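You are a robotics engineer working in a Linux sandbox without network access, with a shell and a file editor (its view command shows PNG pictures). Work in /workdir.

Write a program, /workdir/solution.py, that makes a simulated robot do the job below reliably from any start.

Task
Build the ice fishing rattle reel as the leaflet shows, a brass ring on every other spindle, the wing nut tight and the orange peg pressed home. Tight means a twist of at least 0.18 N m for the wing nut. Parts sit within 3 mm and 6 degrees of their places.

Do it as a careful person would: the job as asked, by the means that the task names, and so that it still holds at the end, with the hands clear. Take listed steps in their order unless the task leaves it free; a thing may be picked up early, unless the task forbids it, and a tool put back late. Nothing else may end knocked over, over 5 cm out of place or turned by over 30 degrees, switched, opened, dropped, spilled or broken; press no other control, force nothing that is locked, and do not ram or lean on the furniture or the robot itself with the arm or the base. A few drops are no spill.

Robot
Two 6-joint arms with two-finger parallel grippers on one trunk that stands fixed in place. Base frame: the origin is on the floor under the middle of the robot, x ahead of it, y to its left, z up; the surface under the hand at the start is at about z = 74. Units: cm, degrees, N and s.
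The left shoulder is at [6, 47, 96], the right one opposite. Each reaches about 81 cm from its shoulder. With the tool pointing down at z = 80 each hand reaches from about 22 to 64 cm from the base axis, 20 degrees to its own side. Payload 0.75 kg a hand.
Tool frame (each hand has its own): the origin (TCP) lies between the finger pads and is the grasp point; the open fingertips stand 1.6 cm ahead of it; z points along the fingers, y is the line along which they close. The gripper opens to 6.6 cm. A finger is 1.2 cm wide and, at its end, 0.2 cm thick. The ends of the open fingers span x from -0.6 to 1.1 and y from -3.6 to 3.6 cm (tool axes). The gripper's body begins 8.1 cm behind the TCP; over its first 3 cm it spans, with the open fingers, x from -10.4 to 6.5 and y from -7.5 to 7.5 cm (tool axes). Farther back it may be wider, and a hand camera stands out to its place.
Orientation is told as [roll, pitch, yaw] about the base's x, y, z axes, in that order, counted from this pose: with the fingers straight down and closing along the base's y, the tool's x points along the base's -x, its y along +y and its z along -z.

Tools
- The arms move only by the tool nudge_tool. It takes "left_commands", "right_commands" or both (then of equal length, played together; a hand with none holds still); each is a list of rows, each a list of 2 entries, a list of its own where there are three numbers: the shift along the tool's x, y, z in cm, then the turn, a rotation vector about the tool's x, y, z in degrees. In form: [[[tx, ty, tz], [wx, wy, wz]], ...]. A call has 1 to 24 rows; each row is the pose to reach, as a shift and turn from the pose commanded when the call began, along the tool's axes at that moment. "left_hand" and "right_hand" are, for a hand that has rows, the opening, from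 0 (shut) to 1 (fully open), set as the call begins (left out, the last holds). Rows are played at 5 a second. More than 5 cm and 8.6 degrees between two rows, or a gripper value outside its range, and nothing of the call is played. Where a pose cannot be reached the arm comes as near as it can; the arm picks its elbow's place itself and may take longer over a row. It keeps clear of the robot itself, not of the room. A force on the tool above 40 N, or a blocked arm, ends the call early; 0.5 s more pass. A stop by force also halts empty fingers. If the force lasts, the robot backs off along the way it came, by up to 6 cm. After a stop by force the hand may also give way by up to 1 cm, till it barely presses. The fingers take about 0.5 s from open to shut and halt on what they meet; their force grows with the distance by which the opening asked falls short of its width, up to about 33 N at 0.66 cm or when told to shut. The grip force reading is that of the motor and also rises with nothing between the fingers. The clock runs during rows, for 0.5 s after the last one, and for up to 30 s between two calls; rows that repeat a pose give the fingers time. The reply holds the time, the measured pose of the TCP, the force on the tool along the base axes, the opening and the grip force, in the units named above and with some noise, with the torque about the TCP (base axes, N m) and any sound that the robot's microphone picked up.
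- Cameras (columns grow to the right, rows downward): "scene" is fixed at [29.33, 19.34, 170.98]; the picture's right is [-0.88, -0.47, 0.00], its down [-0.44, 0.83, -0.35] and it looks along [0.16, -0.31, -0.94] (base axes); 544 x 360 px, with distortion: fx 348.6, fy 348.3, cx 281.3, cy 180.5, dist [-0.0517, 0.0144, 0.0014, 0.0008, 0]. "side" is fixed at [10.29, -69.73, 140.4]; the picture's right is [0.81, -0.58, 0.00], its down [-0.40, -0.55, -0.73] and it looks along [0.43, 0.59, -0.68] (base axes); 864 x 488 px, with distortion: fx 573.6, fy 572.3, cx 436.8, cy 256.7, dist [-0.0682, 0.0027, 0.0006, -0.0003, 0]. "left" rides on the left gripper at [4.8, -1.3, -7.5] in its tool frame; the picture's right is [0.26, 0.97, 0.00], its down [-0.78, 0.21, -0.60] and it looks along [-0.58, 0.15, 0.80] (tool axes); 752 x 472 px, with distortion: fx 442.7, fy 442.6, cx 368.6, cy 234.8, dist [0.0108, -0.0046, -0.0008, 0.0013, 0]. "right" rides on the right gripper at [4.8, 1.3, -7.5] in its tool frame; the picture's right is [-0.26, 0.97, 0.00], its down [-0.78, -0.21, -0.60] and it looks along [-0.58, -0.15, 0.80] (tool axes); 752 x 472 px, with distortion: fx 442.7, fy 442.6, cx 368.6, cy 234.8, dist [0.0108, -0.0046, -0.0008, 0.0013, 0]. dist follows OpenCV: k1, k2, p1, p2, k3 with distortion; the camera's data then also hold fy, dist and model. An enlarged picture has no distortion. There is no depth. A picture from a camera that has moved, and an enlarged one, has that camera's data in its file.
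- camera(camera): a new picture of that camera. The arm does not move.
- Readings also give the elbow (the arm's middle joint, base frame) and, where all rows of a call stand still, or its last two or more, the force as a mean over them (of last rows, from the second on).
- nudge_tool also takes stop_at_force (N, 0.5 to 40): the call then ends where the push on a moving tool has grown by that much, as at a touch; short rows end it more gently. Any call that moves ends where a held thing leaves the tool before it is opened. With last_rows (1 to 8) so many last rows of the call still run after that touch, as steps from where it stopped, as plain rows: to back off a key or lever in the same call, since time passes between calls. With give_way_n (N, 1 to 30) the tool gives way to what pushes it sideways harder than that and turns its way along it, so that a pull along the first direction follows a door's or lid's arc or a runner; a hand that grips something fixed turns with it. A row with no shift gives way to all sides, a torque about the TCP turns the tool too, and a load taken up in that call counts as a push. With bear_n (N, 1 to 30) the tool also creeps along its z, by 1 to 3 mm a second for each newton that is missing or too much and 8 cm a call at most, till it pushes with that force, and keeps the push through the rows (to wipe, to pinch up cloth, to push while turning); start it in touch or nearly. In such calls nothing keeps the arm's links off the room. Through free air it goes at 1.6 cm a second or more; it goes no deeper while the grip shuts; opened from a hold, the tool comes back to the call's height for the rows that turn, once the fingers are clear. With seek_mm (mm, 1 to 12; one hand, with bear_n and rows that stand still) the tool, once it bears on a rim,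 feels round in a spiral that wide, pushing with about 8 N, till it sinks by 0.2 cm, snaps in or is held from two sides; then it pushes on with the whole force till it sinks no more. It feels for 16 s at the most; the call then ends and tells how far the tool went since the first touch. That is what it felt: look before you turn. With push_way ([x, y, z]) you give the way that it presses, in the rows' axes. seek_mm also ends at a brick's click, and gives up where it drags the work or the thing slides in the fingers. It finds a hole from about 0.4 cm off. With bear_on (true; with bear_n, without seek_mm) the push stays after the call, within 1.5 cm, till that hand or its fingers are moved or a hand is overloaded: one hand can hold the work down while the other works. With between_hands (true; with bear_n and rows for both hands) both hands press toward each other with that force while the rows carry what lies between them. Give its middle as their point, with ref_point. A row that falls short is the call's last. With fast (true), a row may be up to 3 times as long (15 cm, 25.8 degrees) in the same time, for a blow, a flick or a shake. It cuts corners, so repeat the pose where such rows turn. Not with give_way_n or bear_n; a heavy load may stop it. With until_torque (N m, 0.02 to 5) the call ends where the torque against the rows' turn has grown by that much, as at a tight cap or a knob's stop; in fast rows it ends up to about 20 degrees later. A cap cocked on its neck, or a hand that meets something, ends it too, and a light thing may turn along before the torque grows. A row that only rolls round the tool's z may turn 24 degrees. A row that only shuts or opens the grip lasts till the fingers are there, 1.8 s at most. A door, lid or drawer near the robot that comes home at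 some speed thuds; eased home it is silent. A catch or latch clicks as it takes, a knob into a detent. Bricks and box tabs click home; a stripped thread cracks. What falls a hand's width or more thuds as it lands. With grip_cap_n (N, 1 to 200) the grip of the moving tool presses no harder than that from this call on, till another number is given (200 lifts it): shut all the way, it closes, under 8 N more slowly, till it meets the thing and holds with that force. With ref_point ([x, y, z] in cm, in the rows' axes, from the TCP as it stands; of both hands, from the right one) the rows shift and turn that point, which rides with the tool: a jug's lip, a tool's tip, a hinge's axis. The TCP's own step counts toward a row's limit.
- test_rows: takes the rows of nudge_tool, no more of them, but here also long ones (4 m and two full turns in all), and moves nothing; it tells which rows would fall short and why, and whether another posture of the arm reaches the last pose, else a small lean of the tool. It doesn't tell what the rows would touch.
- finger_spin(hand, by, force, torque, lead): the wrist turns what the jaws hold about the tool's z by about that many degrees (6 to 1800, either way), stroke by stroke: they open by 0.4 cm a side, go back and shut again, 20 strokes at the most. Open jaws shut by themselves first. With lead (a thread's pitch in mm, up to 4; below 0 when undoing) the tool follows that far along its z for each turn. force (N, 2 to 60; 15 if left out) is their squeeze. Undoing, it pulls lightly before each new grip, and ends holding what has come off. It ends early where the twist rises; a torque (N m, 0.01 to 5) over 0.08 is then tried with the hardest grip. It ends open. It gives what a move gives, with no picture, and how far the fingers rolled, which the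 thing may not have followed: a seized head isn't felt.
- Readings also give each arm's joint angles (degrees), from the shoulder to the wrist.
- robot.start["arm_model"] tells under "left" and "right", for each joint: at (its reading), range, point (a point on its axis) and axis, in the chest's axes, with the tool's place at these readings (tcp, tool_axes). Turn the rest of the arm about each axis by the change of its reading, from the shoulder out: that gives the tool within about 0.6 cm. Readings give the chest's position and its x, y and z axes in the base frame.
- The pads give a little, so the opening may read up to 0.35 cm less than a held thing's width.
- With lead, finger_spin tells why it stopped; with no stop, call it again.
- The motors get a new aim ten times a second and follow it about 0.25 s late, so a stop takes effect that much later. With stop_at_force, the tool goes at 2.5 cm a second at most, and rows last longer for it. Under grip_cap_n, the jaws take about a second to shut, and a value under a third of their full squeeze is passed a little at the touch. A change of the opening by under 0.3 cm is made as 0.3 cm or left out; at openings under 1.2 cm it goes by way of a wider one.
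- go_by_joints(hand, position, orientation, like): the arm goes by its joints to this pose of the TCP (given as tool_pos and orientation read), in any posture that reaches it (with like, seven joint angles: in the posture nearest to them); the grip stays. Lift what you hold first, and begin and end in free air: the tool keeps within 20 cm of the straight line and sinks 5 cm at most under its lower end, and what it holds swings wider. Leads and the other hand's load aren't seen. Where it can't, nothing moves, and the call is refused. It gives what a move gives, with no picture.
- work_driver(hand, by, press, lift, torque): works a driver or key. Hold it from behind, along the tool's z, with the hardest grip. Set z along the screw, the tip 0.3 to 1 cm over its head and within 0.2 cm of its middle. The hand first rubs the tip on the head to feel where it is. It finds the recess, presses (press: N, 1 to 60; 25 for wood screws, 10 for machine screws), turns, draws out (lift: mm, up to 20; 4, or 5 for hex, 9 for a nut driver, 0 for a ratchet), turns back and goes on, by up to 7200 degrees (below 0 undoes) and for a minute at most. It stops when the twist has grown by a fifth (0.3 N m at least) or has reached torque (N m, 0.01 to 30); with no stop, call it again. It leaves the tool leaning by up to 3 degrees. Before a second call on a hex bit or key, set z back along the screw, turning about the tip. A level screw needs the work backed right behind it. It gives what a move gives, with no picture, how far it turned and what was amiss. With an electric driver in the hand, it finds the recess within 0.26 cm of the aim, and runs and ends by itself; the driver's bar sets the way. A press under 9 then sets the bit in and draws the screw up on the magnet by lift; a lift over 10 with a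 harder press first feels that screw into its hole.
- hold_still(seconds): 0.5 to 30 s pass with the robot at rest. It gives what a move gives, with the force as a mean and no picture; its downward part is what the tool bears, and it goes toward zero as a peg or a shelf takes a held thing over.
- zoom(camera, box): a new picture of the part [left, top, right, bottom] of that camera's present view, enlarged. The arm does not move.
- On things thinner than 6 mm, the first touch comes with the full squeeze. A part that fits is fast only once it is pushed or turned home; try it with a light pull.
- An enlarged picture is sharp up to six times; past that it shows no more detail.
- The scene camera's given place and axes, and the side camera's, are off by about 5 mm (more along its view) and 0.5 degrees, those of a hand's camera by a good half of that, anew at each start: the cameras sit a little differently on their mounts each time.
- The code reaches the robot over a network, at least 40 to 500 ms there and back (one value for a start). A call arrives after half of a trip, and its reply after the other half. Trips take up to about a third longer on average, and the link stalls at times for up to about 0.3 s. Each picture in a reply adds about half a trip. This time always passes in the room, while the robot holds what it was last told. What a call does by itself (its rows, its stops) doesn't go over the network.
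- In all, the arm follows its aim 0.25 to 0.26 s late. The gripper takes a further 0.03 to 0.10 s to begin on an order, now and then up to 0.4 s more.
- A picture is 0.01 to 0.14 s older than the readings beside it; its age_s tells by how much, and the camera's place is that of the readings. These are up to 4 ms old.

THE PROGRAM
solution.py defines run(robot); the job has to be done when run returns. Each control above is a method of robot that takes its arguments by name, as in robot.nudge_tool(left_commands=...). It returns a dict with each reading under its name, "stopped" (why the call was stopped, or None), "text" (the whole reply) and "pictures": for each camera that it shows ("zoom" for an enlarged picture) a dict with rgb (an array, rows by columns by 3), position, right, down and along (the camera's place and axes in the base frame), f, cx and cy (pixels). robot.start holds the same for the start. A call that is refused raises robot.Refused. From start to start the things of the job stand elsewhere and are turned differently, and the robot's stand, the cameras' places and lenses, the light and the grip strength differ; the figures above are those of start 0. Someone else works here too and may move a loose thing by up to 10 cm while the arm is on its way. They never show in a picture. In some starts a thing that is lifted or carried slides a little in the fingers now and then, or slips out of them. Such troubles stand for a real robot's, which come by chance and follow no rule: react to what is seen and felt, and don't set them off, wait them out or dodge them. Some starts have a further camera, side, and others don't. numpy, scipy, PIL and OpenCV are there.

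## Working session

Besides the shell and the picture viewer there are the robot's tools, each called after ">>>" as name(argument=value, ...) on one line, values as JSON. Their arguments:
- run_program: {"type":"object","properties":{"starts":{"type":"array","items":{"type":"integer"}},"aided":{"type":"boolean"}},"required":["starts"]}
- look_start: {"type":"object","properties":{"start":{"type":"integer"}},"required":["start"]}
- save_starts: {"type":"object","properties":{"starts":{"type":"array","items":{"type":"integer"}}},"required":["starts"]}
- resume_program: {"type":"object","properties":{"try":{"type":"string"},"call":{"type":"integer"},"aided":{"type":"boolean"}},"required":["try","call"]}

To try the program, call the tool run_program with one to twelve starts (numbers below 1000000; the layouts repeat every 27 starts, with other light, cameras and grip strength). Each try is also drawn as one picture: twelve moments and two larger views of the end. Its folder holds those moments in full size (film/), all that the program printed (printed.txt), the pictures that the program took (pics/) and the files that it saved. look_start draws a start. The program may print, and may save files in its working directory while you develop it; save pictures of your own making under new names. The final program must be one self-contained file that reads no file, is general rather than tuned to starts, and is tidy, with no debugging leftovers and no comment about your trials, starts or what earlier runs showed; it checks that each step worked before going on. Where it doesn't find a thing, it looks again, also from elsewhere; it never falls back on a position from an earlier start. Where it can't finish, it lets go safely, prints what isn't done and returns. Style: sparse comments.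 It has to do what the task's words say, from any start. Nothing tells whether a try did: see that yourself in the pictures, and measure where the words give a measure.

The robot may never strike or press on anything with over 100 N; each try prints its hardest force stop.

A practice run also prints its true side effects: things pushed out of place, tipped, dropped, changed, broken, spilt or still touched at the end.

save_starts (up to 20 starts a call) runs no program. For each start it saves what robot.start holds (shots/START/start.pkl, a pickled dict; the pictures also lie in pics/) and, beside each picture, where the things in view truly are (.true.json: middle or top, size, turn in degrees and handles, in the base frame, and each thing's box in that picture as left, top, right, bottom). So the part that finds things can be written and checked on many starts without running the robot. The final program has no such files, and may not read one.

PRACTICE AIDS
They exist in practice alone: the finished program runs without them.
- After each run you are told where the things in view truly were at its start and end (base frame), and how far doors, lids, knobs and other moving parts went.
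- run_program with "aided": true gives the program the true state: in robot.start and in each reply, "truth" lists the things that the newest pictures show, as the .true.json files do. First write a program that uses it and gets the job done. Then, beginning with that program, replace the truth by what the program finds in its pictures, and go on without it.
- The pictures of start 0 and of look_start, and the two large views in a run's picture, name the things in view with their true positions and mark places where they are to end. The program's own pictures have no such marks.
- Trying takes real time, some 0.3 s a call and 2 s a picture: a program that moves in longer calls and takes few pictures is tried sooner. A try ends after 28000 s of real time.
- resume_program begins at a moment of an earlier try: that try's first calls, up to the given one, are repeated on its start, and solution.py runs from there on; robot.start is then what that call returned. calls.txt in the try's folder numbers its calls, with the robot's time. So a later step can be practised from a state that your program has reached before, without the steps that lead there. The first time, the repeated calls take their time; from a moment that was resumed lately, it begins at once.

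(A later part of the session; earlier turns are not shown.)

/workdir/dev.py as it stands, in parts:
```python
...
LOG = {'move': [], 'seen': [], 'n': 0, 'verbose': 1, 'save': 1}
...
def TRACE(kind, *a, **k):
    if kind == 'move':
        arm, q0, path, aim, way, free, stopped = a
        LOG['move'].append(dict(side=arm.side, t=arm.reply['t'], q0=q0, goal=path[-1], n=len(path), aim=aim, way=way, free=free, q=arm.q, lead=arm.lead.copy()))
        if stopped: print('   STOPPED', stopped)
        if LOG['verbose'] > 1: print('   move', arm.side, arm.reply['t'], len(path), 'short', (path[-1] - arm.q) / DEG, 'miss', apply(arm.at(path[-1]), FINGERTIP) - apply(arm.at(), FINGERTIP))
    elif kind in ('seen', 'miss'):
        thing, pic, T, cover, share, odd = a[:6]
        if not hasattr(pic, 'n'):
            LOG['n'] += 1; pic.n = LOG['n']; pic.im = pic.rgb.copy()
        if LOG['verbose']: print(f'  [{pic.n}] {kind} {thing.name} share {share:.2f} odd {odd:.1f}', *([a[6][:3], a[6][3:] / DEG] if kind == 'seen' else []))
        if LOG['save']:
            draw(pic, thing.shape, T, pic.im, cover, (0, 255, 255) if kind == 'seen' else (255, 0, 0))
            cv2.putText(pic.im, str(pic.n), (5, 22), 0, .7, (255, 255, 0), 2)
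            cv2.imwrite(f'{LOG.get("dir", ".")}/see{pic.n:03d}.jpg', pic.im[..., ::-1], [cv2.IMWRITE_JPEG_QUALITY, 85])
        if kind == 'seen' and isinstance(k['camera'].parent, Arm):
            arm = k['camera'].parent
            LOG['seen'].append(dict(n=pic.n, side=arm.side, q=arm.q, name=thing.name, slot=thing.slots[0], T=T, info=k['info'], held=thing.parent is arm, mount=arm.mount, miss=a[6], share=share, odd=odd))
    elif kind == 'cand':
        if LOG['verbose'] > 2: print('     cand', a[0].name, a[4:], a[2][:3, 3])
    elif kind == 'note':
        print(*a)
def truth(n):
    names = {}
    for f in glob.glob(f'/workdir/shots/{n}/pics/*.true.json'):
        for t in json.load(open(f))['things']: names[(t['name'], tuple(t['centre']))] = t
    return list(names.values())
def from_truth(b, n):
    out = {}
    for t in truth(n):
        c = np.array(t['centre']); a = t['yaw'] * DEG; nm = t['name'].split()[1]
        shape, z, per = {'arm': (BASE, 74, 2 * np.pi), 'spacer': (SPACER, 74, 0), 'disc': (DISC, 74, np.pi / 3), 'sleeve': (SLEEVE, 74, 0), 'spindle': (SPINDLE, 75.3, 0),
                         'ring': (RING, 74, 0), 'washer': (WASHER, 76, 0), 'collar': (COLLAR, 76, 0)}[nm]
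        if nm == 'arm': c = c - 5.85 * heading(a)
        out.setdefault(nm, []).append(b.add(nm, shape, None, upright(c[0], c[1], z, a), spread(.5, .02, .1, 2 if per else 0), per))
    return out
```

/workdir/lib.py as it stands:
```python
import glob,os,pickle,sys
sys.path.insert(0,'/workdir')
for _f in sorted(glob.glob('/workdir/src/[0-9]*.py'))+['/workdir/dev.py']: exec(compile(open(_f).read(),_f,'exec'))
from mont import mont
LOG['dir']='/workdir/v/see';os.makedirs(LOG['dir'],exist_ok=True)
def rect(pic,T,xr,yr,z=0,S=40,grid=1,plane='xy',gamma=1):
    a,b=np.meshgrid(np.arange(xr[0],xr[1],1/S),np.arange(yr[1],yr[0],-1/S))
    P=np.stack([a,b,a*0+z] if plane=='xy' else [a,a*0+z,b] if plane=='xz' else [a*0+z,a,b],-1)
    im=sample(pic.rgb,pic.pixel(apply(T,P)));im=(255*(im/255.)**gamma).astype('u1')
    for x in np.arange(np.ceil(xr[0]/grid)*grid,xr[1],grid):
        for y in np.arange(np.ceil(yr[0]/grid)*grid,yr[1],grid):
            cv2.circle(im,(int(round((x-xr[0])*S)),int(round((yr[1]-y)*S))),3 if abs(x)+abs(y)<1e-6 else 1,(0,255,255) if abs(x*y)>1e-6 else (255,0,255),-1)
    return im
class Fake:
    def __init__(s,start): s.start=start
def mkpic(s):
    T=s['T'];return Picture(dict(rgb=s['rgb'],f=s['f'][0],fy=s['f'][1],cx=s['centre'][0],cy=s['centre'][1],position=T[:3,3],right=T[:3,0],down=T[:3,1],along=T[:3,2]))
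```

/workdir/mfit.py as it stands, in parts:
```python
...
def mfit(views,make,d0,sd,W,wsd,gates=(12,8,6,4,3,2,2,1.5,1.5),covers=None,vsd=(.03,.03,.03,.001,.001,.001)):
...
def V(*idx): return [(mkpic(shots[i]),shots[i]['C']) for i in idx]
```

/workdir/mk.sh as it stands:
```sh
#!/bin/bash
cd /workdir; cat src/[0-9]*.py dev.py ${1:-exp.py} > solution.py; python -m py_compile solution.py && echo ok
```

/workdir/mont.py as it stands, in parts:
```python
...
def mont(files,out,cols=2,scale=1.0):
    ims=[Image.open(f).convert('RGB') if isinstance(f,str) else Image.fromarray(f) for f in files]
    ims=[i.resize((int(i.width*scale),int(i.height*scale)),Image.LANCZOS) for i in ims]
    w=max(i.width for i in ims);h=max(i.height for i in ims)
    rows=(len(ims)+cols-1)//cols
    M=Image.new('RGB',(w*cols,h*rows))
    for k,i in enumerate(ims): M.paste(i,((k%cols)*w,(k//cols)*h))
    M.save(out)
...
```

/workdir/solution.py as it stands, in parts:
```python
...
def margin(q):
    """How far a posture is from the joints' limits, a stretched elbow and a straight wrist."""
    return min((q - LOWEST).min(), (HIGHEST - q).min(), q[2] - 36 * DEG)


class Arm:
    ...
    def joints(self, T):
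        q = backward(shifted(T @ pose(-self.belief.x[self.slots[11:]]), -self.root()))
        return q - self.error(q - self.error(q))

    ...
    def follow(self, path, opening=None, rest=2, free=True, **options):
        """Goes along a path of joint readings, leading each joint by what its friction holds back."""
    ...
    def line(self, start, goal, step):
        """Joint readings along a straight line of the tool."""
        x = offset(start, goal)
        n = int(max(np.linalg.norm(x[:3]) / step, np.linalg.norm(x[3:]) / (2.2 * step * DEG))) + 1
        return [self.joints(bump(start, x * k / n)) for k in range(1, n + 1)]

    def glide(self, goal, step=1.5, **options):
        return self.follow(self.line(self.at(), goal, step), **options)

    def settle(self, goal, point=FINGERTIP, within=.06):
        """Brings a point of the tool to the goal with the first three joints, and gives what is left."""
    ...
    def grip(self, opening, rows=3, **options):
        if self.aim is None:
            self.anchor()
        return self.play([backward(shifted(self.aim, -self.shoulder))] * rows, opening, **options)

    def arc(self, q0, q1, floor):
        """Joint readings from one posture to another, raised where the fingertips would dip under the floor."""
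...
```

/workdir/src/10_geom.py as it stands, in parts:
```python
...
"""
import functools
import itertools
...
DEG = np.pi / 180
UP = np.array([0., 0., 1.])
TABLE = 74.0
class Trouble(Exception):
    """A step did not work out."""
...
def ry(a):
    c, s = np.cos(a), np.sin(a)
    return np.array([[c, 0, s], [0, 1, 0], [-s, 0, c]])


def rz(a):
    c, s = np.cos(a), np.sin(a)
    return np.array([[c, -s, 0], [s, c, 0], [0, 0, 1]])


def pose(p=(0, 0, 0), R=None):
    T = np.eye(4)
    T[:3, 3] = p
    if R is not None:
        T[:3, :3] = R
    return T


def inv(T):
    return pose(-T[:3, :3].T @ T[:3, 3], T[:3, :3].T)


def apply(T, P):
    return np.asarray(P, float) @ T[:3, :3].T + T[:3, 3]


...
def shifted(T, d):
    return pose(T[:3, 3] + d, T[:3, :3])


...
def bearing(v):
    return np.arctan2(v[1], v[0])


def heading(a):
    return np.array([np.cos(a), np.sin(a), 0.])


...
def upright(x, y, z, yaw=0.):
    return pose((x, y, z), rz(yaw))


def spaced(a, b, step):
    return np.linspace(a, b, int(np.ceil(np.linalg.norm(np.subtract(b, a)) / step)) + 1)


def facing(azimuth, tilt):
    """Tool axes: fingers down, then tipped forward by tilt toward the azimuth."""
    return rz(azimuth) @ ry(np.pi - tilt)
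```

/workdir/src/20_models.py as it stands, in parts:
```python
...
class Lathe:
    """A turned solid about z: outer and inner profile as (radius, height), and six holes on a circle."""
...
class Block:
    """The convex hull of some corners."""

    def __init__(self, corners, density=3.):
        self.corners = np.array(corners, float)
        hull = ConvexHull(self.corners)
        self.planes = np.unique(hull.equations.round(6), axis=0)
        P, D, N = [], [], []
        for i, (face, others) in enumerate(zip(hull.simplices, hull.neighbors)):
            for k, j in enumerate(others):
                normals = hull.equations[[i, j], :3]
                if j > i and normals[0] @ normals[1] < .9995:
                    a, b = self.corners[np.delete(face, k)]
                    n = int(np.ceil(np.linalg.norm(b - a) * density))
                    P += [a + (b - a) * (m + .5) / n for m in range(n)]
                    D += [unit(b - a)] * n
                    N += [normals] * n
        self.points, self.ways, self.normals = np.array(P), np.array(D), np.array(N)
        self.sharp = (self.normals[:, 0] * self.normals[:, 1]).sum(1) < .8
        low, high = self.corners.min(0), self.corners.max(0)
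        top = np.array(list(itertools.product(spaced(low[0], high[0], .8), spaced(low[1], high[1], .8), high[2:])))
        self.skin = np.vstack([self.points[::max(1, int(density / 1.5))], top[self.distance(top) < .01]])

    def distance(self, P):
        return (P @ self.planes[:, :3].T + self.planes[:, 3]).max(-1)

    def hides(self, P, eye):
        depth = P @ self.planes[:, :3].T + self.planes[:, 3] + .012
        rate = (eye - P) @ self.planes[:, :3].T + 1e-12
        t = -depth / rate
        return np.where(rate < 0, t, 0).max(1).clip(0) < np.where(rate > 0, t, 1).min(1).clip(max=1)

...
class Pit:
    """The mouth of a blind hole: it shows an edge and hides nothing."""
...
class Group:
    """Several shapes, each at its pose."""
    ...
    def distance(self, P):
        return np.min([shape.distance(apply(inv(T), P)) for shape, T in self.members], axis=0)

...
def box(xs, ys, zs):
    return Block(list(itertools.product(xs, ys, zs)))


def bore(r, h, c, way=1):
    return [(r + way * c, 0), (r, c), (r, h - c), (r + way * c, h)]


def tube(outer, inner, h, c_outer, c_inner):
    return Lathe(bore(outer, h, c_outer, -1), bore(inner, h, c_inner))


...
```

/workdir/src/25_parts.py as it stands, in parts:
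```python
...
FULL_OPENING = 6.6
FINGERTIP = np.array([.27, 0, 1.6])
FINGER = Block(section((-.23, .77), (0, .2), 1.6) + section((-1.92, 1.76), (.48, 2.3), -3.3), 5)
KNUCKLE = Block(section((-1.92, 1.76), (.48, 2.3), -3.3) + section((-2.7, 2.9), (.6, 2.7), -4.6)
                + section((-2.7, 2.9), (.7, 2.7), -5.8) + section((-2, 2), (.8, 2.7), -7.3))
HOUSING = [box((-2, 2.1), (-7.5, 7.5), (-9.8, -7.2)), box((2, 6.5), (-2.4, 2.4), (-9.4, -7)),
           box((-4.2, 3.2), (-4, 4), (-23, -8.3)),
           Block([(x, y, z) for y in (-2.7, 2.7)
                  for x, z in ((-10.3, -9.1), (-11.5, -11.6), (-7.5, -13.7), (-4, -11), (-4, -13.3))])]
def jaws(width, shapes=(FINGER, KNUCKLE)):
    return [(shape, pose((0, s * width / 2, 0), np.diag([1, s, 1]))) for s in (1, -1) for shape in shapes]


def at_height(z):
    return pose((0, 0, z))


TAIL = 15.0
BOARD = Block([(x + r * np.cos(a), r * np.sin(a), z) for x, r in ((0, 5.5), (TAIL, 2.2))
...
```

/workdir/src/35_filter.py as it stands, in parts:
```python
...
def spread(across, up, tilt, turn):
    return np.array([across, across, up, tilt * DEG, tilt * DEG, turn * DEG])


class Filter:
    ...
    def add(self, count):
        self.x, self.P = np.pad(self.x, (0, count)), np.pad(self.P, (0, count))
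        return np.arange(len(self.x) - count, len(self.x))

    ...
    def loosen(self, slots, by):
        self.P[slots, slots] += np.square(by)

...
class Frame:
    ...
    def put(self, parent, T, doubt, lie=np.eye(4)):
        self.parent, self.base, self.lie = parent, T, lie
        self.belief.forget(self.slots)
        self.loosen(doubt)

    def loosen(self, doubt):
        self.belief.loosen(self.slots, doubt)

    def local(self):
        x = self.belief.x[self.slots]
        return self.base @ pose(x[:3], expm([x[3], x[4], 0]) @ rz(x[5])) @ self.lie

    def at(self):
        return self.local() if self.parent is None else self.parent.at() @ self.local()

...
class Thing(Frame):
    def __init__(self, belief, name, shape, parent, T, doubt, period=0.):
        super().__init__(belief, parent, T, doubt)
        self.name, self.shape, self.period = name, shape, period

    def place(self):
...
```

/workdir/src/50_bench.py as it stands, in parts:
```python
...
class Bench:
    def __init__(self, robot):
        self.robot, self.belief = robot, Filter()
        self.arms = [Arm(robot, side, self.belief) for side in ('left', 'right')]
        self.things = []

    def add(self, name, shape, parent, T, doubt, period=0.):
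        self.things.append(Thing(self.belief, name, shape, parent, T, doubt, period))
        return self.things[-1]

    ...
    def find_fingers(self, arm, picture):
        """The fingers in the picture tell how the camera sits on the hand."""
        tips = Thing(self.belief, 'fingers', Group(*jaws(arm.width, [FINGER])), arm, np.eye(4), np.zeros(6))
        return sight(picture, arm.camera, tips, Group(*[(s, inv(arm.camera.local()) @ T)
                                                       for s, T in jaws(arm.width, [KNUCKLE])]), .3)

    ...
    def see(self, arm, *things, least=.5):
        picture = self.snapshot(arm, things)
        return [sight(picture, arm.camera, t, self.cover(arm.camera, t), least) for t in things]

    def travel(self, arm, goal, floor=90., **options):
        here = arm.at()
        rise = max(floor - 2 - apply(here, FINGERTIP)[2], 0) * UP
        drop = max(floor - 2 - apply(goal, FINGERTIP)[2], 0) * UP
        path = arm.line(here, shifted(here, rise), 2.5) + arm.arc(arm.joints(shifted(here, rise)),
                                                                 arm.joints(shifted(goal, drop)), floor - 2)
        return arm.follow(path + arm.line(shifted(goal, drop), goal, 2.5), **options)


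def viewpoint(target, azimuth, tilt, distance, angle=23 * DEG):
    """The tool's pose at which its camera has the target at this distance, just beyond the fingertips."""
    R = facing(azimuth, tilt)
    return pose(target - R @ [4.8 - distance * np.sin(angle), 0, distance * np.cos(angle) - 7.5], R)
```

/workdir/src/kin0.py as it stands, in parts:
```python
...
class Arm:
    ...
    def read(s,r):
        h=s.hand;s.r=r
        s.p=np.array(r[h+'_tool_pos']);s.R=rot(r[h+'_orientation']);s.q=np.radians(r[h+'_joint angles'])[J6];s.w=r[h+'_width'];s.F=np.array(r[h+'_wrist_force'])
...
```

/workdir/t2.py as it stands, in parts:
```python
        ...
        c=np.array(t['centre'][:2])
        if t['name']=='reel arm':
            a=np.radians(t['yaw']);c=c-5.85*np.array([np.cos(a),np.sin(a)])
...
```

View /workdir/v/a.png

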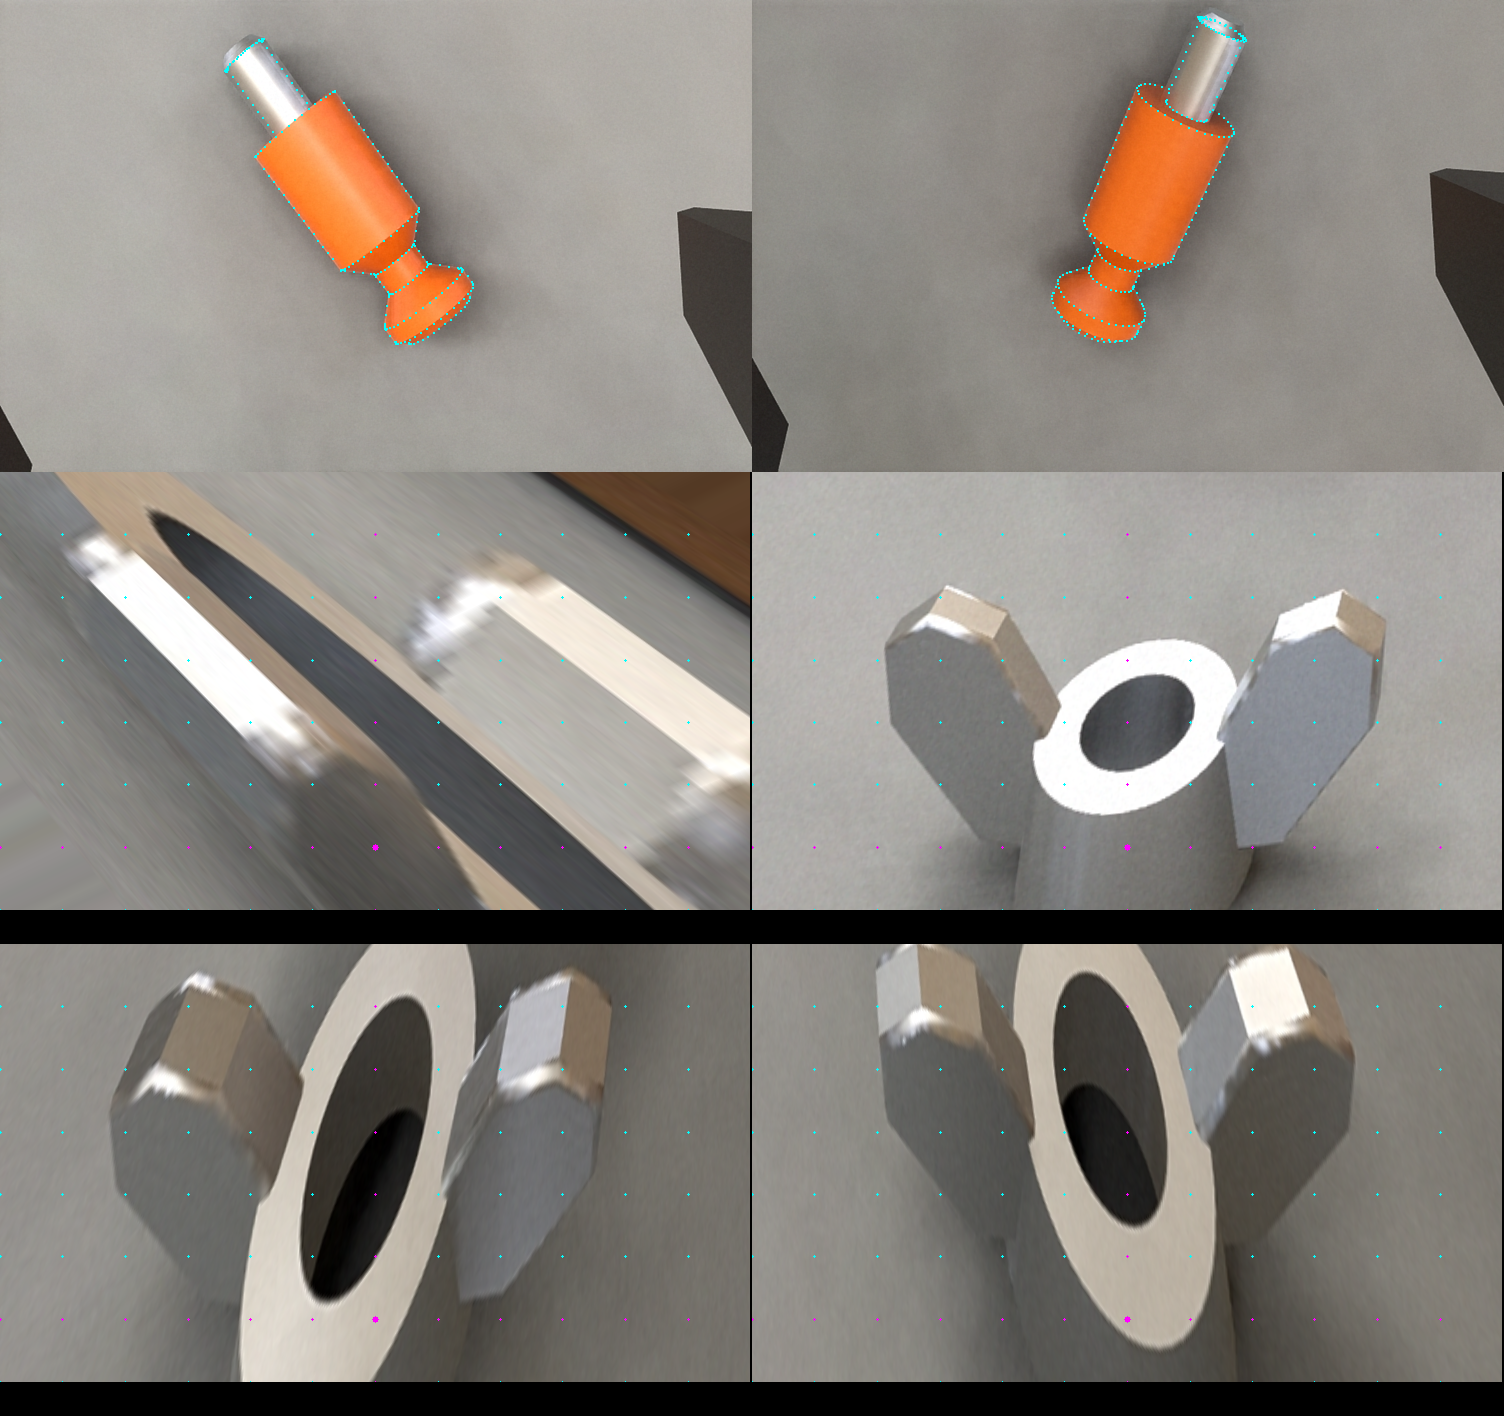

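```bash
cd /workdir && cat > m7.py <<'E'
from mfit import *
def peg(d):
    rt,c,rp,L1,R,L2,rn,L3,L4,L5,L6,re,L7=d
    return Group((Lathe([(rt,0),(rp,c),(rp,L1-.001),(R,L1),(R,L2),(rn,L3),(rn,L4),(R,L5),(R,L6),(re,L7)]),pose((-3.17,0,R),ry(np.pi/2))))
W=upright(33.923,-40.256,74.05,37.03*DEG)
d,ims=mfit(V(4,5,6,7),peg,[.26,.15,.4,1.4,.8,3.6,.4,4,4.4,4.8,5.1,.65,5.25],[.05]*13,W,[.3,.3,.1,.001,.02,.05],gates=(4,3,2,2,1.5,1.5),vsd=[.04]*3+[.001]*3)
ims=ims[:2]
def nut(d):
    rb,rt,h,ri,th=d[:5];w=d[5:].reshape(-1,2)
    return Group(Lathe([(rb,0),(rt,h)],[(ri,0),(ri,h)]),*[Block([(s*x,y,z) for x,z in w for y in(-th,th)],6) for s in(1,-1)])
W=upright(36.1-.15,-6.3-.48,74,6*DEG)
d,i2=mfit(V(0,1,2,8,9,10),nut,[.95,.76,1,.42,.19,.85,.15,1.25,.15,1.95,1.1,1.97,1.7,1.6,2,1.2,1.85,.68,1],[.05]*19,W,[.3,.3,.1,.001,.001,.05],gates=(10,8,6,5,4,3,2,2,1.5,1.5),vsd=[.08]*3+[.001]*3)
ims+=[i2[0],i2[2],i2[5]]
def tray(d):
    x0,x1,x2,w,h0,h1,r0,r1,rw,hr=d
    return Group(box((x0,x1),(-w,w),(0,h0)),box((r0,r1),(-rw,rw),(h0,hr)),box((x1,x2),(-w,w),(0,h1)))
W=upright(36.1,-14.75,74,-91*DEG)
d,i2=mfit(V(11,12),tray,[-1.5,8,12,2.2,1,2.6,-1.5,6,.7,2],[.3]*10,W,[.3,.3,.02,.001,.001,.05],gates=(10,8,6,5,4,3,2,2,1.5,1.5),vsd=[.03]*3+[.001]*3)
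mont(ims+i2[1:],'v/a.png',2)
E
time python m7.py
```

```text
dims [0.274 0.162 0.4   1.397 0.797 3.594 0.404 3.987 4.387 4.787 5.095 0.627 5.24 ] 
 sd  [0.006 0.003 0.002 0.005 0.002 0.01  0.002 0.011 0.013 0.014 0.014 0.007 0.015] 
pose [ 33.935 -40.255  74.022] [-0.     0.045  0.12 ] rms 0.40924850848628697
dims [0.908 0.769 1.049 0.436 0.156 0.846 0.18  1.197 0.228 1.914 1.15  1.968 1.735 1.613 2.005 1.113 1.779 0.646 1.021] 
 sd  [0.004 0.003 0.007 0.002 0.001 0.05  0.016 0.015 0.017 0.008 0.013 0.008 0.01  0.006 0.01  0.009 0.012 0.027 0.043] 
pose [35.985 -6.77  73.9  ] [-0.011  0.054  0.525] rms 0.5801970829862075
dims [-1.827  8.168 12.146  2.192  1.133  2.749 -1.641  6.147  0.663  1.9  ] 
 sd  [0.123 0.123 0.123 0.006 0.011 0.014 0.124 0.123 0.005 0.014] 
pose [ 35.941 -14.74   74.004] [0.035 0.009 0.303] rms 0.3428487786955421
real	0m6.266s
user	0m6.935s
sys	0m0.106s
```

View /workdir/v/a.png

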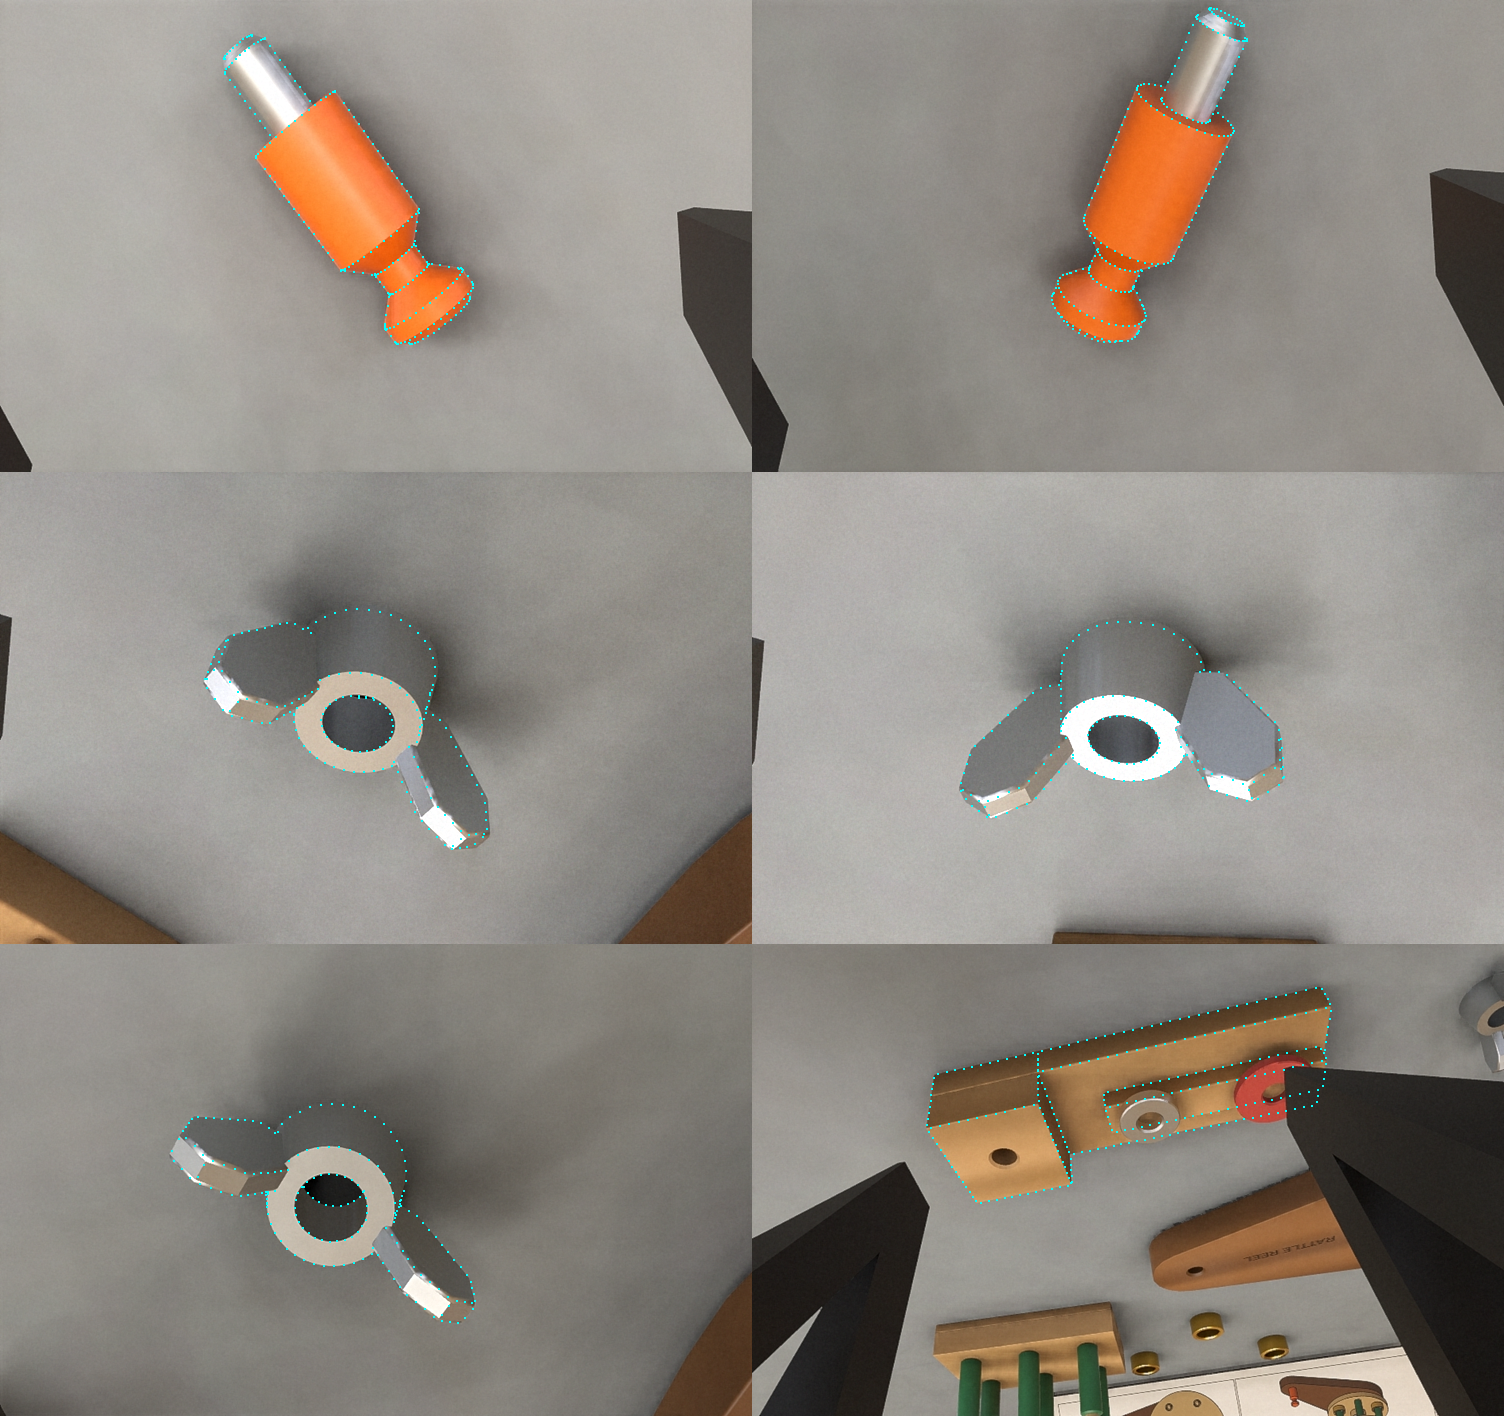

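```bash
cd /workdir
python - <<'E'
s=open('/workdir/src/25_parts.py').read()
a=s.index("TAIL = 15.0")
s=s[:a]+'''TAIL = 14.8
BOARD = Block([x * heading(0) + r * heading(a) + z * UP for x, r, n in ((0, 5.5, 48), (15, 2.2, 18))
               for a in np.arange(n) * 2 * np.pi / n for z in (.22, 2)], 2.5, slack=.15)
AXLE = Lathe([(.39, 2), (.39, 11.25), (.4, 12.85), (.3, 13)])
SOCKET = Pit([(.415, 1.88), (.535, 2)])
BASE = Group(BOARD, AXLE, (SOCKET, pose((TAIL, 0, 0))))
SPACER = tube(1.1, .44, 1.2, .05, .1)
DISC = Lathe([(6, 0), (6, 1), (1.5, 1.001), (1.5, 2.35), (1.45, 2.4)], bore(.44, 2.4, .1), bore(.44, 1, .12))
SLEEVE = tube(1.3, .44, 3.15, .05, .1)
SPINDLE = Lathe([(.25, 0), (.4, .15), (.4, .899), (.6, .9), (.7, 1), (.7, 5.4), (.6, 5.5), (.4, 5.501), (.4, 6.25),
                 (.25, 6.4)])
RING = tube(1.15, .82, 1.2, .05, .08)
WASHER = tube(1.4, .44, .4, .04, .06)
COLLAR = tube(1.1, .44, .5, .04, .08)
WING = [(.84, .16), (1.2, .2), (1.91, 1.12), (1.96, 1.7), (1.61, 1.98), (1.11, 1.75), (.65, 1)]
NUT = Group(Lathe([(.9, 0), (.765, 1.02)], [(.435, 0), (.435, 1.02)]),
            *[Block([(s * x, y, z) for x, z in WING for y in (-.16, .16)], 6) for s in (1, -1)])
PEG = Lathe([(.27, 0), (.4, .16), (.4, 1.399), (.8, 1.4), (.8, 3.6), (.4, 4), (.4, 4.4), (.8, 4.8), (.8, 5.1),
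             (.63, 5.25)])
RACK = box((-6, 6), (-4, 4), (0, 2.2))
TRAY = Group(box((-1.85, 8.15), (-2.2, 2.2), (0, 1.2)), box((-1.65, 6.15), (-.67, .67), (1.2, 2)),
             box((8.15, 12.15), (-2.2, 2.2), (0, 2.8)))

Kind = collections.namedtuple('Kind', 'name shape width grip period', defaults=(0, 0, 0))
KINDS = {k.name: k for k in (
    Kind('reel arm', BASE, .8, 6.5, 2 * np.pi), Kind('spacer', SPACER, 2.2, .3), Kind('disc', DISC, 3, 1.3, np.pi / 3),
    Kind('sleeve', SLEEVE, 2.6, 1.6), Kind('spindle', SPINDLE, 1.4, 3.9), Kind('ring', RING, 2.3, .3),
    Kind('washer', WASHER, 2.8, -.1), Kind('collar', COLLAR, 2.2, -.05), Kind('wing nut', NUT, 1.7, .25, np.pi),
    Kind('peg', PEG, 1.6, 2.8), Kind('rack', RACK, period=np.pi), Kind('tray', TRAY, period=2 * np.pi))}


'''
open('/workdir/src/25_parts.py','w').write(s)
s=open('/workdir/src/20_models.py').read()
s=s.replace("def __init__(self, corners, density=3.):\n        self.corners = np.array(corners, float)","def __init__(self, corners, density=3., slack=.012):\n        self.corners, self.slack = np.array(corners, float), slack")
s=s.replace("self.planes[:, 3] + .012","self.planes[:, 3] + self.slack")
s=s.replace('''    def distance(self, P):
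        return np.min([shape.distance(apply(inv(T), P)) for shape, T in self.members], axis=0)

''','')
open('/workdir/src/20_models.py','w').write(s)
s=open('/workdir/src/10_geom.py').read()
s=s.replace('import functools','import collections\nimport functools')
open('/workdir/src/10_geom.py','w').write(s)
s=open('/workdir/src/35_filter.py').read()
s=s.replace('''    def __init__(self, belief, name, shape, parent, T, doubt, period=0.):
        super().__init__(belief, parent, T, doubt)
        self.name, self.shape, self.period = name, shape, period
''','''    def __init__(self, belief, kind, parent, T, doubt):
        super().__init__(belief, parent, T, doubt)
        self.kind, self.name, self.shape, self.period = kind, kind.name, kind.shape, kind.period
''')
open('/workdir/src/35_filter.py','w').write(s)
s=open('/workdir/src/50_bench.py').read()
s=s.replace('''    def add(self, name, shape, parent, T, doubt, period=0.):
        self.things.append(Thing(self.belief, name, shape, parent, T, doubt, period))''','''    def add(self, name, parent, T, doubt):
        self.things.append(Thing(self.belief, KINDS[name], parent, T, doubt))''')
s=s.replace("Thing(self.belief, 'fingers', Group(*jaws(arm.width, [FINGER])), arm,","Thing(self.belief, Kind('fingers', Group(*jaws(arm.width, [FINGER]))), arm,")
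a=s.index("    def travel(");b=s.index("def viewpoint")
s=s[:a].rstrip()+"\n\n\n"+s[b:]
open('/workdir/src/50_bench.py','w').write(s)
s=open('/workdir/dev.py').read()
a=s.index("def from_truth")
s=s[:a]+'''def from_truth(b, n):
    out = {}
    for t in truth(n):
        c = np.array(t['centre']); a = t['yaw'] * DEG; nm = t['name'].split()[1]
        z = {'spindle': 75.3, 'washer': 76, 'collar': 76}.get(nm, 74)
        if nm == 'arm': c = c - 5.85 * heading(a); nm = 'reel arm'
        out.setdefault(nm, []).append(b.add(nm, None, upright(c[0], c[1], z, a), spread(.4, .02, .1, 2 if KINDS[nm].period else 0)))
    T = out['spindle'][0].at(); T[:3, 3] = np.mean([s.place() for s in out['spindle']], 0) - 1.3 * UP
    b.add('rack', None, T, spread(.3, .02, .1, 1))
    b.add('tray', None, shifted(out['washer'][0].at(), -2 * UP), spread(.3, .02, .1, 1))
    return out
'''
open('/workdir/dev.py','w').write(s)
E
cat > src/60_plan.py <<'E'
# ---------------------------------------------------------------- choosing grasps

FLOOR = TABLE + 14.5
SPINS = 24
TILTS = np.array([0, 10, 20, 28, 35, 42, -10, -20]) * DEG
HOUSING_CORNERS = np.vstack([block.corners for block in HOUSING])


class Obstacles:
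    """The things near a place, as points that the gripper has to stay clear of."""

    def __init__(self, bench, place, but=()):
        skins = [apply(t.at(), t.shape.skin) for t in bench.things if t not in but]
        skins = [P[np.linalg.norm((P - place)[:, :2], axis=1) < 22] for P in skins]
        skins = [P for P in skins if len(P)] + [np.zeros((1, 3))]
        self.points, self.starts = np.vstack(skins), np.cumsum([0] + [len(P) for P in skins[:-1]])
        self.leaflet = bench.leaflet

    def cost(self, T, width):
        P = apply(inv(T), self.points)
        P[:, 1] = np.abs(P[:, 1])
        body = np.min([block.distance(P) for block in HOUSING], axis=0)
        P[:, 1] -= width / 2
        fingers = np.minimum(FINGER.distance(P), KNUCKLE.distance(P))
        corners = apply(T, HOUSING_CORNERS)
        body = np.r_[np.minimum.reduceat(body, self.starts), corners[:, 2].min() - TABLE]
        fingers = np.minimum.reduceat(fingers, self.starts)
        if self.leaflet:
            tips = apply(T, np.vstack([apply(S, shape.corners) for shape, S in jaws(width)]))
            body = np.r_[body, self.leaflet.gap(T, HOUSING)]
            fingers = np.r_[fingers, self.leaflet.gap(T, jaws(width)) - .3]
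        if body.min() < .5 or fingers.min() < .08:
            return np.inf
        return (np.maximum(2 - body, 0) ** 2).sum() + 6 * (np.maximum(.7 - fingers, 0) ** 2).sum()


def strain(arm, *poses):
    """A cost for the postures of these poses; infinite where the arm cannot take them well."""
    Q = [arm.joints(T) for T in poses]
    least = min(margin(q) for q in Q)
    if least < 0:
        return np.inf
    return 3 * max(1 - least / (14 * DEG), 0) ** 2 + .25 * Q[0][3] ** 2 + .1 * Q[0][5] ** 2


def grasp(kind, spin, tilt, grip=None):
    """The tool's pose in a part's frame, with the fingertips on the part's axis."""
    R = facing(spin * 2 * np.pi / SPINS, tilt)
    height = (kind.grip if grip is None else grip) + .4 * abs(np.sin(tilt))
    return pose(height * UP - R @ FINGERTIP, R)


def backed(T, distance):
    return T @ pose((0, 0, -distance))


def aloft(T, hang=0.):
    return shifted(T, max(FLOOR + hang - apply(T, FINGERTIP)[2], 0) * UP)


def stand_off(thing):
    return 9. if thing.name in ('disc', 'reel arm') else 5.


def pick_cost(arm, thing, G, around):
    T, width = thing.at() @ G, thing.kind.width + 1.4
    view = backed(T, stand_off(thing))
    cost = strain(arm, T, view, aloft(view), aloft(T, thing.kind.grip))
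    for step in (T, backed(T, 2.5), view, shifted(T, 2.5 * UP), shifted(T, 6 * UP)):
        cost += around.cost(step, width) * (1 if step is T else .2) if cost < np.inf else 0
    return cost


def put_cost(arm, thing, T, entry, drops, around):
    """Gives the cost of letting the thing go from the tool's pose T, and from how high that is best done."""
    width, best = thing.kind.width + .9, (np.inf, 0)
    cost = strain(arm, T, aloft(shifted(T, (entry + 3) * UP), thing.kind.grip))
    if cost < np.inf:
        heights = np.r_[drops, spaced(drops[-1], max(entry, drops[-1]) + 2, 2)[1:]]
        costs = np.array([around.cost(shifted(T, h * UP), width) for h in heights])
        best = min((cost + costs[k:].max() + .35 * h, h) for k, h in enumerate(drops))
    return best


def plan(bench, thing, goal, entry, drops, period=0., spins=range(SPINS), tilts=TILTS, arms=None):
    """The best arm, grasp, turn about the goal's axis and height of release; None if there is no way."""
    here, there = Obstacles(bench, thing.place(), [thing]), Obstacles(bench, goal[:3, 3], [thing])
    every, best = max(1, round(period * SPINS / (2 * np.pi))), (np.inf, None)
    for arm, tilt in itertools.product(arms or bench.arms, tilts):
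        extra = 2 * (tilt - 15 * DEG) ** 2 + (0 if arm is bench.busy else .3)
        picks = {k: extra + pick_cost(arm, thing, grasp(thing.kind, k, tilt), here) for k in spins}
        if min(picks.values()) >= best[0]:
            continue
        for j in range(SPINS):
            k = min((k for k in picks if (k - j) % every == 0), key=picks.get, default=None)
            if k is not None and picks[k] < best[0]:
                cost, drop = put_cost(arm, thing, goal @ grasp(thing.kind, j, tilt), entry, drops, there)
                if picks[k] + cost < best[0]:
                    best = picks[k] + cost, (arm, grasp(thing.kind, k, tilt), (j - k) * 2 * np.pi / SPINS, drop)
                    TRACE('plan', thing, arm, tilt, k, j, drop, picks[k], cost)
    TRACE('planned', thing, best[0])
    return best[1]


E
cat > src/70_moves.py <<'E'
# ---------------------------------------------------------------- picking and placing

class Worker(Bench):
    def travel(self, arm, goal, **options):
        hang = arm.load.kind.grip + .5 if arm.load else 0
        here = arm.at()
        up, over = aloft(here, hang), aloft(goal, hang)
        if np.linalg.norm((here - goal)[:2, 3]) < 1:
            return arm.glide(goal, 2.5, **options)
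        path = arm.line(here, up, 2.5) + arm.arc(arm.joints(up), arm.joints(over), FLOOR + hang)
        return arm.follow(path + arm.line(over, goal, 2.5), **options)

    def park(self, arm):
        self.travel(arm, pose([27, 52 * arm.sign, 102], facing(20 * DEG * arm.sign, 0)))

    def use(self, arm):
        if self.busy not in (None, arm):
            self.park(self.busy)
        self.busy = arm

    def inspect(self, arm, target, distance, things, turn=0., tilt=10 * DEG):
        around = Obstacles(self, target)
        radial = bearing(target - arm.shoulder)
        views = [(viewpoint(target, radial + turn + a, t, distance), .5 * a * a + 3 * (t - tilt) ** 2)
                 for a in np.arange(-3, 4) * 20 * DEG for t in TILTS]
        views = [(T, cost + strain(arm, T, aloft(T))) for T, cost in views]
        T, cost = min(((T, cost + around.cost(T, FULL_OPENING)) for T, cost in views if cost < np.inf),
                      key=lambda v: v[1], default=(None, np.inf))
        if cost == np.inf:
            return [False] * len(things)
        self.travel(arm, T, **({} if arm.load else {'opening': FULL_OPENING}))
        return self.see(arm, *things)

    def pick(self, arm, thing, G):
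        self.use(arm)
        wide = thing.kind.width + 1.4
        self.travel(arm, backed(thing.at() @ G, stand_off(thing)), opening=FULL_OPENING if thing.name == 'disc' else wide)
        if not self.see(arm, thing)[0]:
            raise Trouble(f'the {thing.name} is not where it was')
        T = thing.at() @ G
        arm.follow(arm.line(arm.at(), backed(T, 2), 1.5) + arm.line(backed(T, 2), shifted(T, .25 * UP), .7), opening=wide)
        arm.settle(apply(T, FINGERTIP), within=.09)
        held = inv(arm.at()) @ thing.at()
        arm.grip(0)
        TRACE('note', '  gripped', thing.name, arm.width, arm.reply[arm.side + '_gripper_force'], held[:3, 3])
        if abs(arm.width - thing.kind.width + .15) > .4:
            raise Trouble(f'the fingers did not close on the {thing.name}')
        held[1, 3] -= apply(held, thing.kind.grip * UP)[1]
        thing.put(arm, held, spread(.15, .12, 3, 3 if thing.period else 0))
        arm.load = thing

    def lower(self, arm, part, goal, step, **options):
        """Moves the held part's foot to the goal without turning it; gives how far it stayed above."""
        arm.glide(shifted(arm.at(), goal - part.place()), step, **options)
        TRACE('note', '  lowered', part.name, part.place() - goal)
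        return part.place()[2] - goal[2]

    def place(self, arm, part, host, seat, entry, drop, marks):
        def spot(height):
            return apply(host.at() @ seat, height * UP)

        def over(height):
            return host.at() @ seat @ at_height(height) @ inv(part.local())

        self.travel(arm, over(entry + 2.5))
        part.loosen(spread(.1, .1, 2, 0))
        if not self.see(arm, part, *marks)[0]:
            raise Trouble(f'the {part.name} is not in the hand')
        TRACE('note', '  in hand', part.local()[:3, 3], part.local()[:3, 2])
        arm.glide(over(entry + .5), .8)
        miss = arm.settle(spot(entry + .35), part.local()[:3, 3])
        TRACE('note', '  settled', miss)
        first = max(entry - 1.1, drop - .15)
        if self.lower(arm, part, spot(first), .3, free=False) > .55:
            raise Trouble(f'the {part.name} did not go on')
        if first > drop:
            self.lower(arm, part, spot(drop), 1, free=False)
        self.release(arm, part)
        part.put(host, seat, spread(.04, .1, 1, 2 if part.period else 0))

    def release(self, arm, part):
        arm.grip(part.kind.width + .9, rows=2)
        arm.load = None


E
python - <<'E'
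s=open('/workdir/src/50_bench.py').read()
s=s.replace("        self.things = []\n","        self.things, self.leaflet, self.busy = [], None, None\n")
open('/workdir/src/50_bench.py','w').write(s)
s=open('/workdir/dev.py').read()
s=s.replace("    elif kind == 'note':","""    elif kind == 'plan':
        LOG['plan'] = f'{a[1].side} tilt {a[2] / DEG:.0f} k {a[3]} j {a[4]} drop {a[5]} costs {a[6]:.2f} {a[7]:.2f}'
    elif kind == 'planned':
        print('PLAN', a[0].name, a[0].place(), LOG.pop('plan', None))
    elif kind == 'note':""")
open('/workdir/dev.py','w').write(s)
E
cat > exp.py <<'E'
def run(robot):
    try: job(robot)
    except Trouble as e: print('TROUBLE',e)
    finally: pickle.dump(LOG,open('log.pkl','wb'))
def job(robot):
    b=Worker(robot);L,R=b.arms
    for a in b.arms: b.find_fingers(a,a.first)
    th=from_truth(b,0)
    b.add('wing nut',None,upright(36,-6.8,74,6*DEG),spread(.4,.02,.1,5))
    base=th['reel arm'][0]
    b.park(L)
    for arm in (R,L):
        b.use(arm)
        for turn,tilt in((0,10),(.8,0),(-.8,25)): b.inspect(arm,apply(base.at(),[4,0,4]),28,[base],turn,tilt*DEG)
    # move the reel arm
    goal=upright(44,-3,74,-100*DEG)
    arm,G,turn,drop=plan(b,base,goal,0,[0],2*np.pi,spins=[6,18])
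    b.pick(arm,base,G)
    arm.glide(shifted(arm.at(),3*UP),.7)
    base.loosen(spread(.5,.3,6,3))
    b.see(arm,base);print('tilt',base.at()[:3,2],arm.width)
    robot.camera(camera='side')
    arm.glide(shifted(goal,3*UP)@G,1)
    arm.glide(goal@G,.5,free=False)
    b.release(arm,base);base.put(None,goal,spread(.5,.02,.1,5))
    b.inspect(arm,apply(base.at(),[4,0,4]),28,[base])
    for part,z,drops in((th['spacer'][0],2,[0,1,2,3]),(th['disc'][0],3.2,[0,.5,1]),(th['sleeve'][0],5.6,[0,1,2])):
        seat=at_height(z)
        arm,G,turn,drop=plan(b,part,base.at()@seat,13-z,drops)
        b.pick(arm,part,G)
        b.place(arm,part,base,seat@pose(R=rz(turn)),13-z,drop,[base])
        base.loosen(spread(.1,0,0,.5))
        b.inspect(arm,apply(base.at(),[0,0,5]),25,[base,part])
        print('seat',part.local()[:3,3],base.place())
    b.park(arm)
E
./mk.sh
```

```text
ok
```

>>> run_program(starts=[0])

```text
start 0: the program ran to its end; ended at 102 s after 45 calls; force stops 0; side effects: rr spacer is still touched; rr spacer does not stay where it was left; picture: runs/012_start0/film.png
truly, at the start (base frame, cm): reel arm middle [47.4, -9.6, 80.5], turned -82.0 degrees; nylon spacer middle [42.9, 7.4, 74.6], turned 10.0 degrees; reel disc middle [46.1, 21.3, 75.2], turned -91.0 degrees; reel disc middle [61.9, 16.7, 75.2], turned 3.0 degrees; hub sleeve middle [33.1, 9.2, 75.6], turned -179.0 degrees; cage spindle middle [55.8, -26.4, 78.5], turned -95.0 degrees; cage spindle middle [60.2, -26.8, 78.5], turned -95.0 degrees; cage spindle middle [55.5, -30.4, 78.5], turned -95.0 degrees; cage spindle middle [59.8, -30.8, 78.5], turned -95.0 degrees; cage spindle middle [55.1, -34.4, 78.5], turned -95.0 degrees; cage spindle middle [59.5, -34.8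, 78.5], turned -95.0 degrees; rattle ring middle [59.5, -18.3, 74.6], turned 106.0 degrees; rattle ring middle [65.8, -13.3, 74.6], turned -169.0 degrees; rattle ring middle [64.9, -23.7, 74.6], turned 8.0 degrees; drag washer middle [36.2, -14.8, 76.2], turned -91.0 degrees; steel collar middle [36.2, -19.3, 76.2], turned -91.0 degrees
truly, at the end (base frame, cm): reel arm middle [43.1, -9.1, 80.5], turned -99.0 degrees; nylon spacer middle [44.1, -3.5, 87.4], turned 36.0 degrees; reel disc middle [46.1, 21.3, 75.2], turned -91.0 degrees; reel disc middle [61.9, 16.7, 75.2], turned 3.0 degrees; hub sleeve middle [33.1, 9.2, 75.6], turned -179.0 degrees; cage spindle middle [55.8, -26.4, 78.5], turned -95.0 degrees; cage spindle middle [60.2, -26.8, 78.5], turned -95.0 degrees; cage spindle middle [55.5, -30.4, 78.5], turned -95.0 degrees; cage spindle middle [59.8, -30.8, 78.5], turned -95.0 degrees; cage spindle middle [55.1, -34.4, 78.5], turned -95.0 degrees; cage spindle middle [59.5, -34.8, 78.5], turned -95.0 degrees; rattle ring middle [59.5, -18.3, 74.6], turned 106.0 degrees; rattle ring middle [65.8, -13.3, 74.6], turned -169.0 degrees; rattle ring middle [64.9, -23.7, 74.6], turned 8.0 degrees; drag washer middle [36.2, -14.8, 76.2], turned -91.0 degrees; steel collar middle [36.2, -19.3, 76.2], turned -91.0 degrees
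  [1] seen fingers share 0.76 odd 2.1 [ 0.   -0.27  0.12] [ 0.05 -0.02  0.08]
  [2] seen fingers share 0.65 odd 2.8 [-0.05 -0.01  0.35] [ 0.16  0.11 -0.27]
  [3] seen reel arm share 0.90 odd 0.4 [-0.44  0.69  0.33] [0.94 0.55 1.13]
  [4] seen reel arm share 0.86 odd 2.4 [-0.18  0.19  0.01] [ 0.2  -0.33 -0.27]
  [5] seen reel arm share 0.93 odd 1.3 [-0.09 -0.1   0.07] [0.06 0.43 0.16]
  [6] seen reel arm share 0.90 odd 1.3 [ 0.76 -0.16  0.39] [-0.73 -1.95  1.47]
  [7] seen reel arm share 0.93 odd 0.3 [-0.01  0.06  0.02] [ 0.06 -0.03  0.02]
  [8] seen reel arm share 0.92 odd 2.7 [-0.07  0.04 -0.09] [0.06 0.07 0.02]
PLAN reel arm [46.49 -3.58 74.  ] right tilt 28 k 6 j 6 drop 0 costs 0.59 0.29
  [9] seen reel arm share 0.91 odd 2.6 [ 0.07 -0.02 -0.02] [-0.08  0.06  0.06]
  gripped reel arm 0.7 32.7 [3.32 0.03 7.45]
  [10] seen reel arm share 0.83 odd 0.3 [-0.04 -0.02  0.16] [-0.85  0.54 -0.26]
tilt [0.04 0.01 1.  ] 0.7
  [11] seen reel arm share 0.94 odd 0.3 [ 0.12 -0.2  -0.  ] [-0.02 -0.03 -0.37]
PLAN spacer [42.9  7.4 74. ] left tilt 28 k 18 j 3 drop 1 costs 0.66 0.85
  [12] seen spacer share 0.94 odd 2.1 [-0.13  0.35  0.1 ] [-0.04 -0.06  0.1 ]
  gripped spacer 2.07 33.4 [0.44 0.07 1.86]
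  [13] seen spacer share 0.93 odd 0.0 [-0.01  0.    0.03] [-0.34  0.2  -0.  ]
  [13] seen reel arm share 0.90 odd 1.0 [-0.02  0.03 -0.01] [ 0.01 -0.04  0.13]
  in hand [ 0.43 -0.    1.83] [-0.46 -0.   -0.89]
  settled [0.03 0.09 0.12]
  lowered spacer [ 0.06 -0.21  0.97]
TROUBLE the spacer did not go on
```

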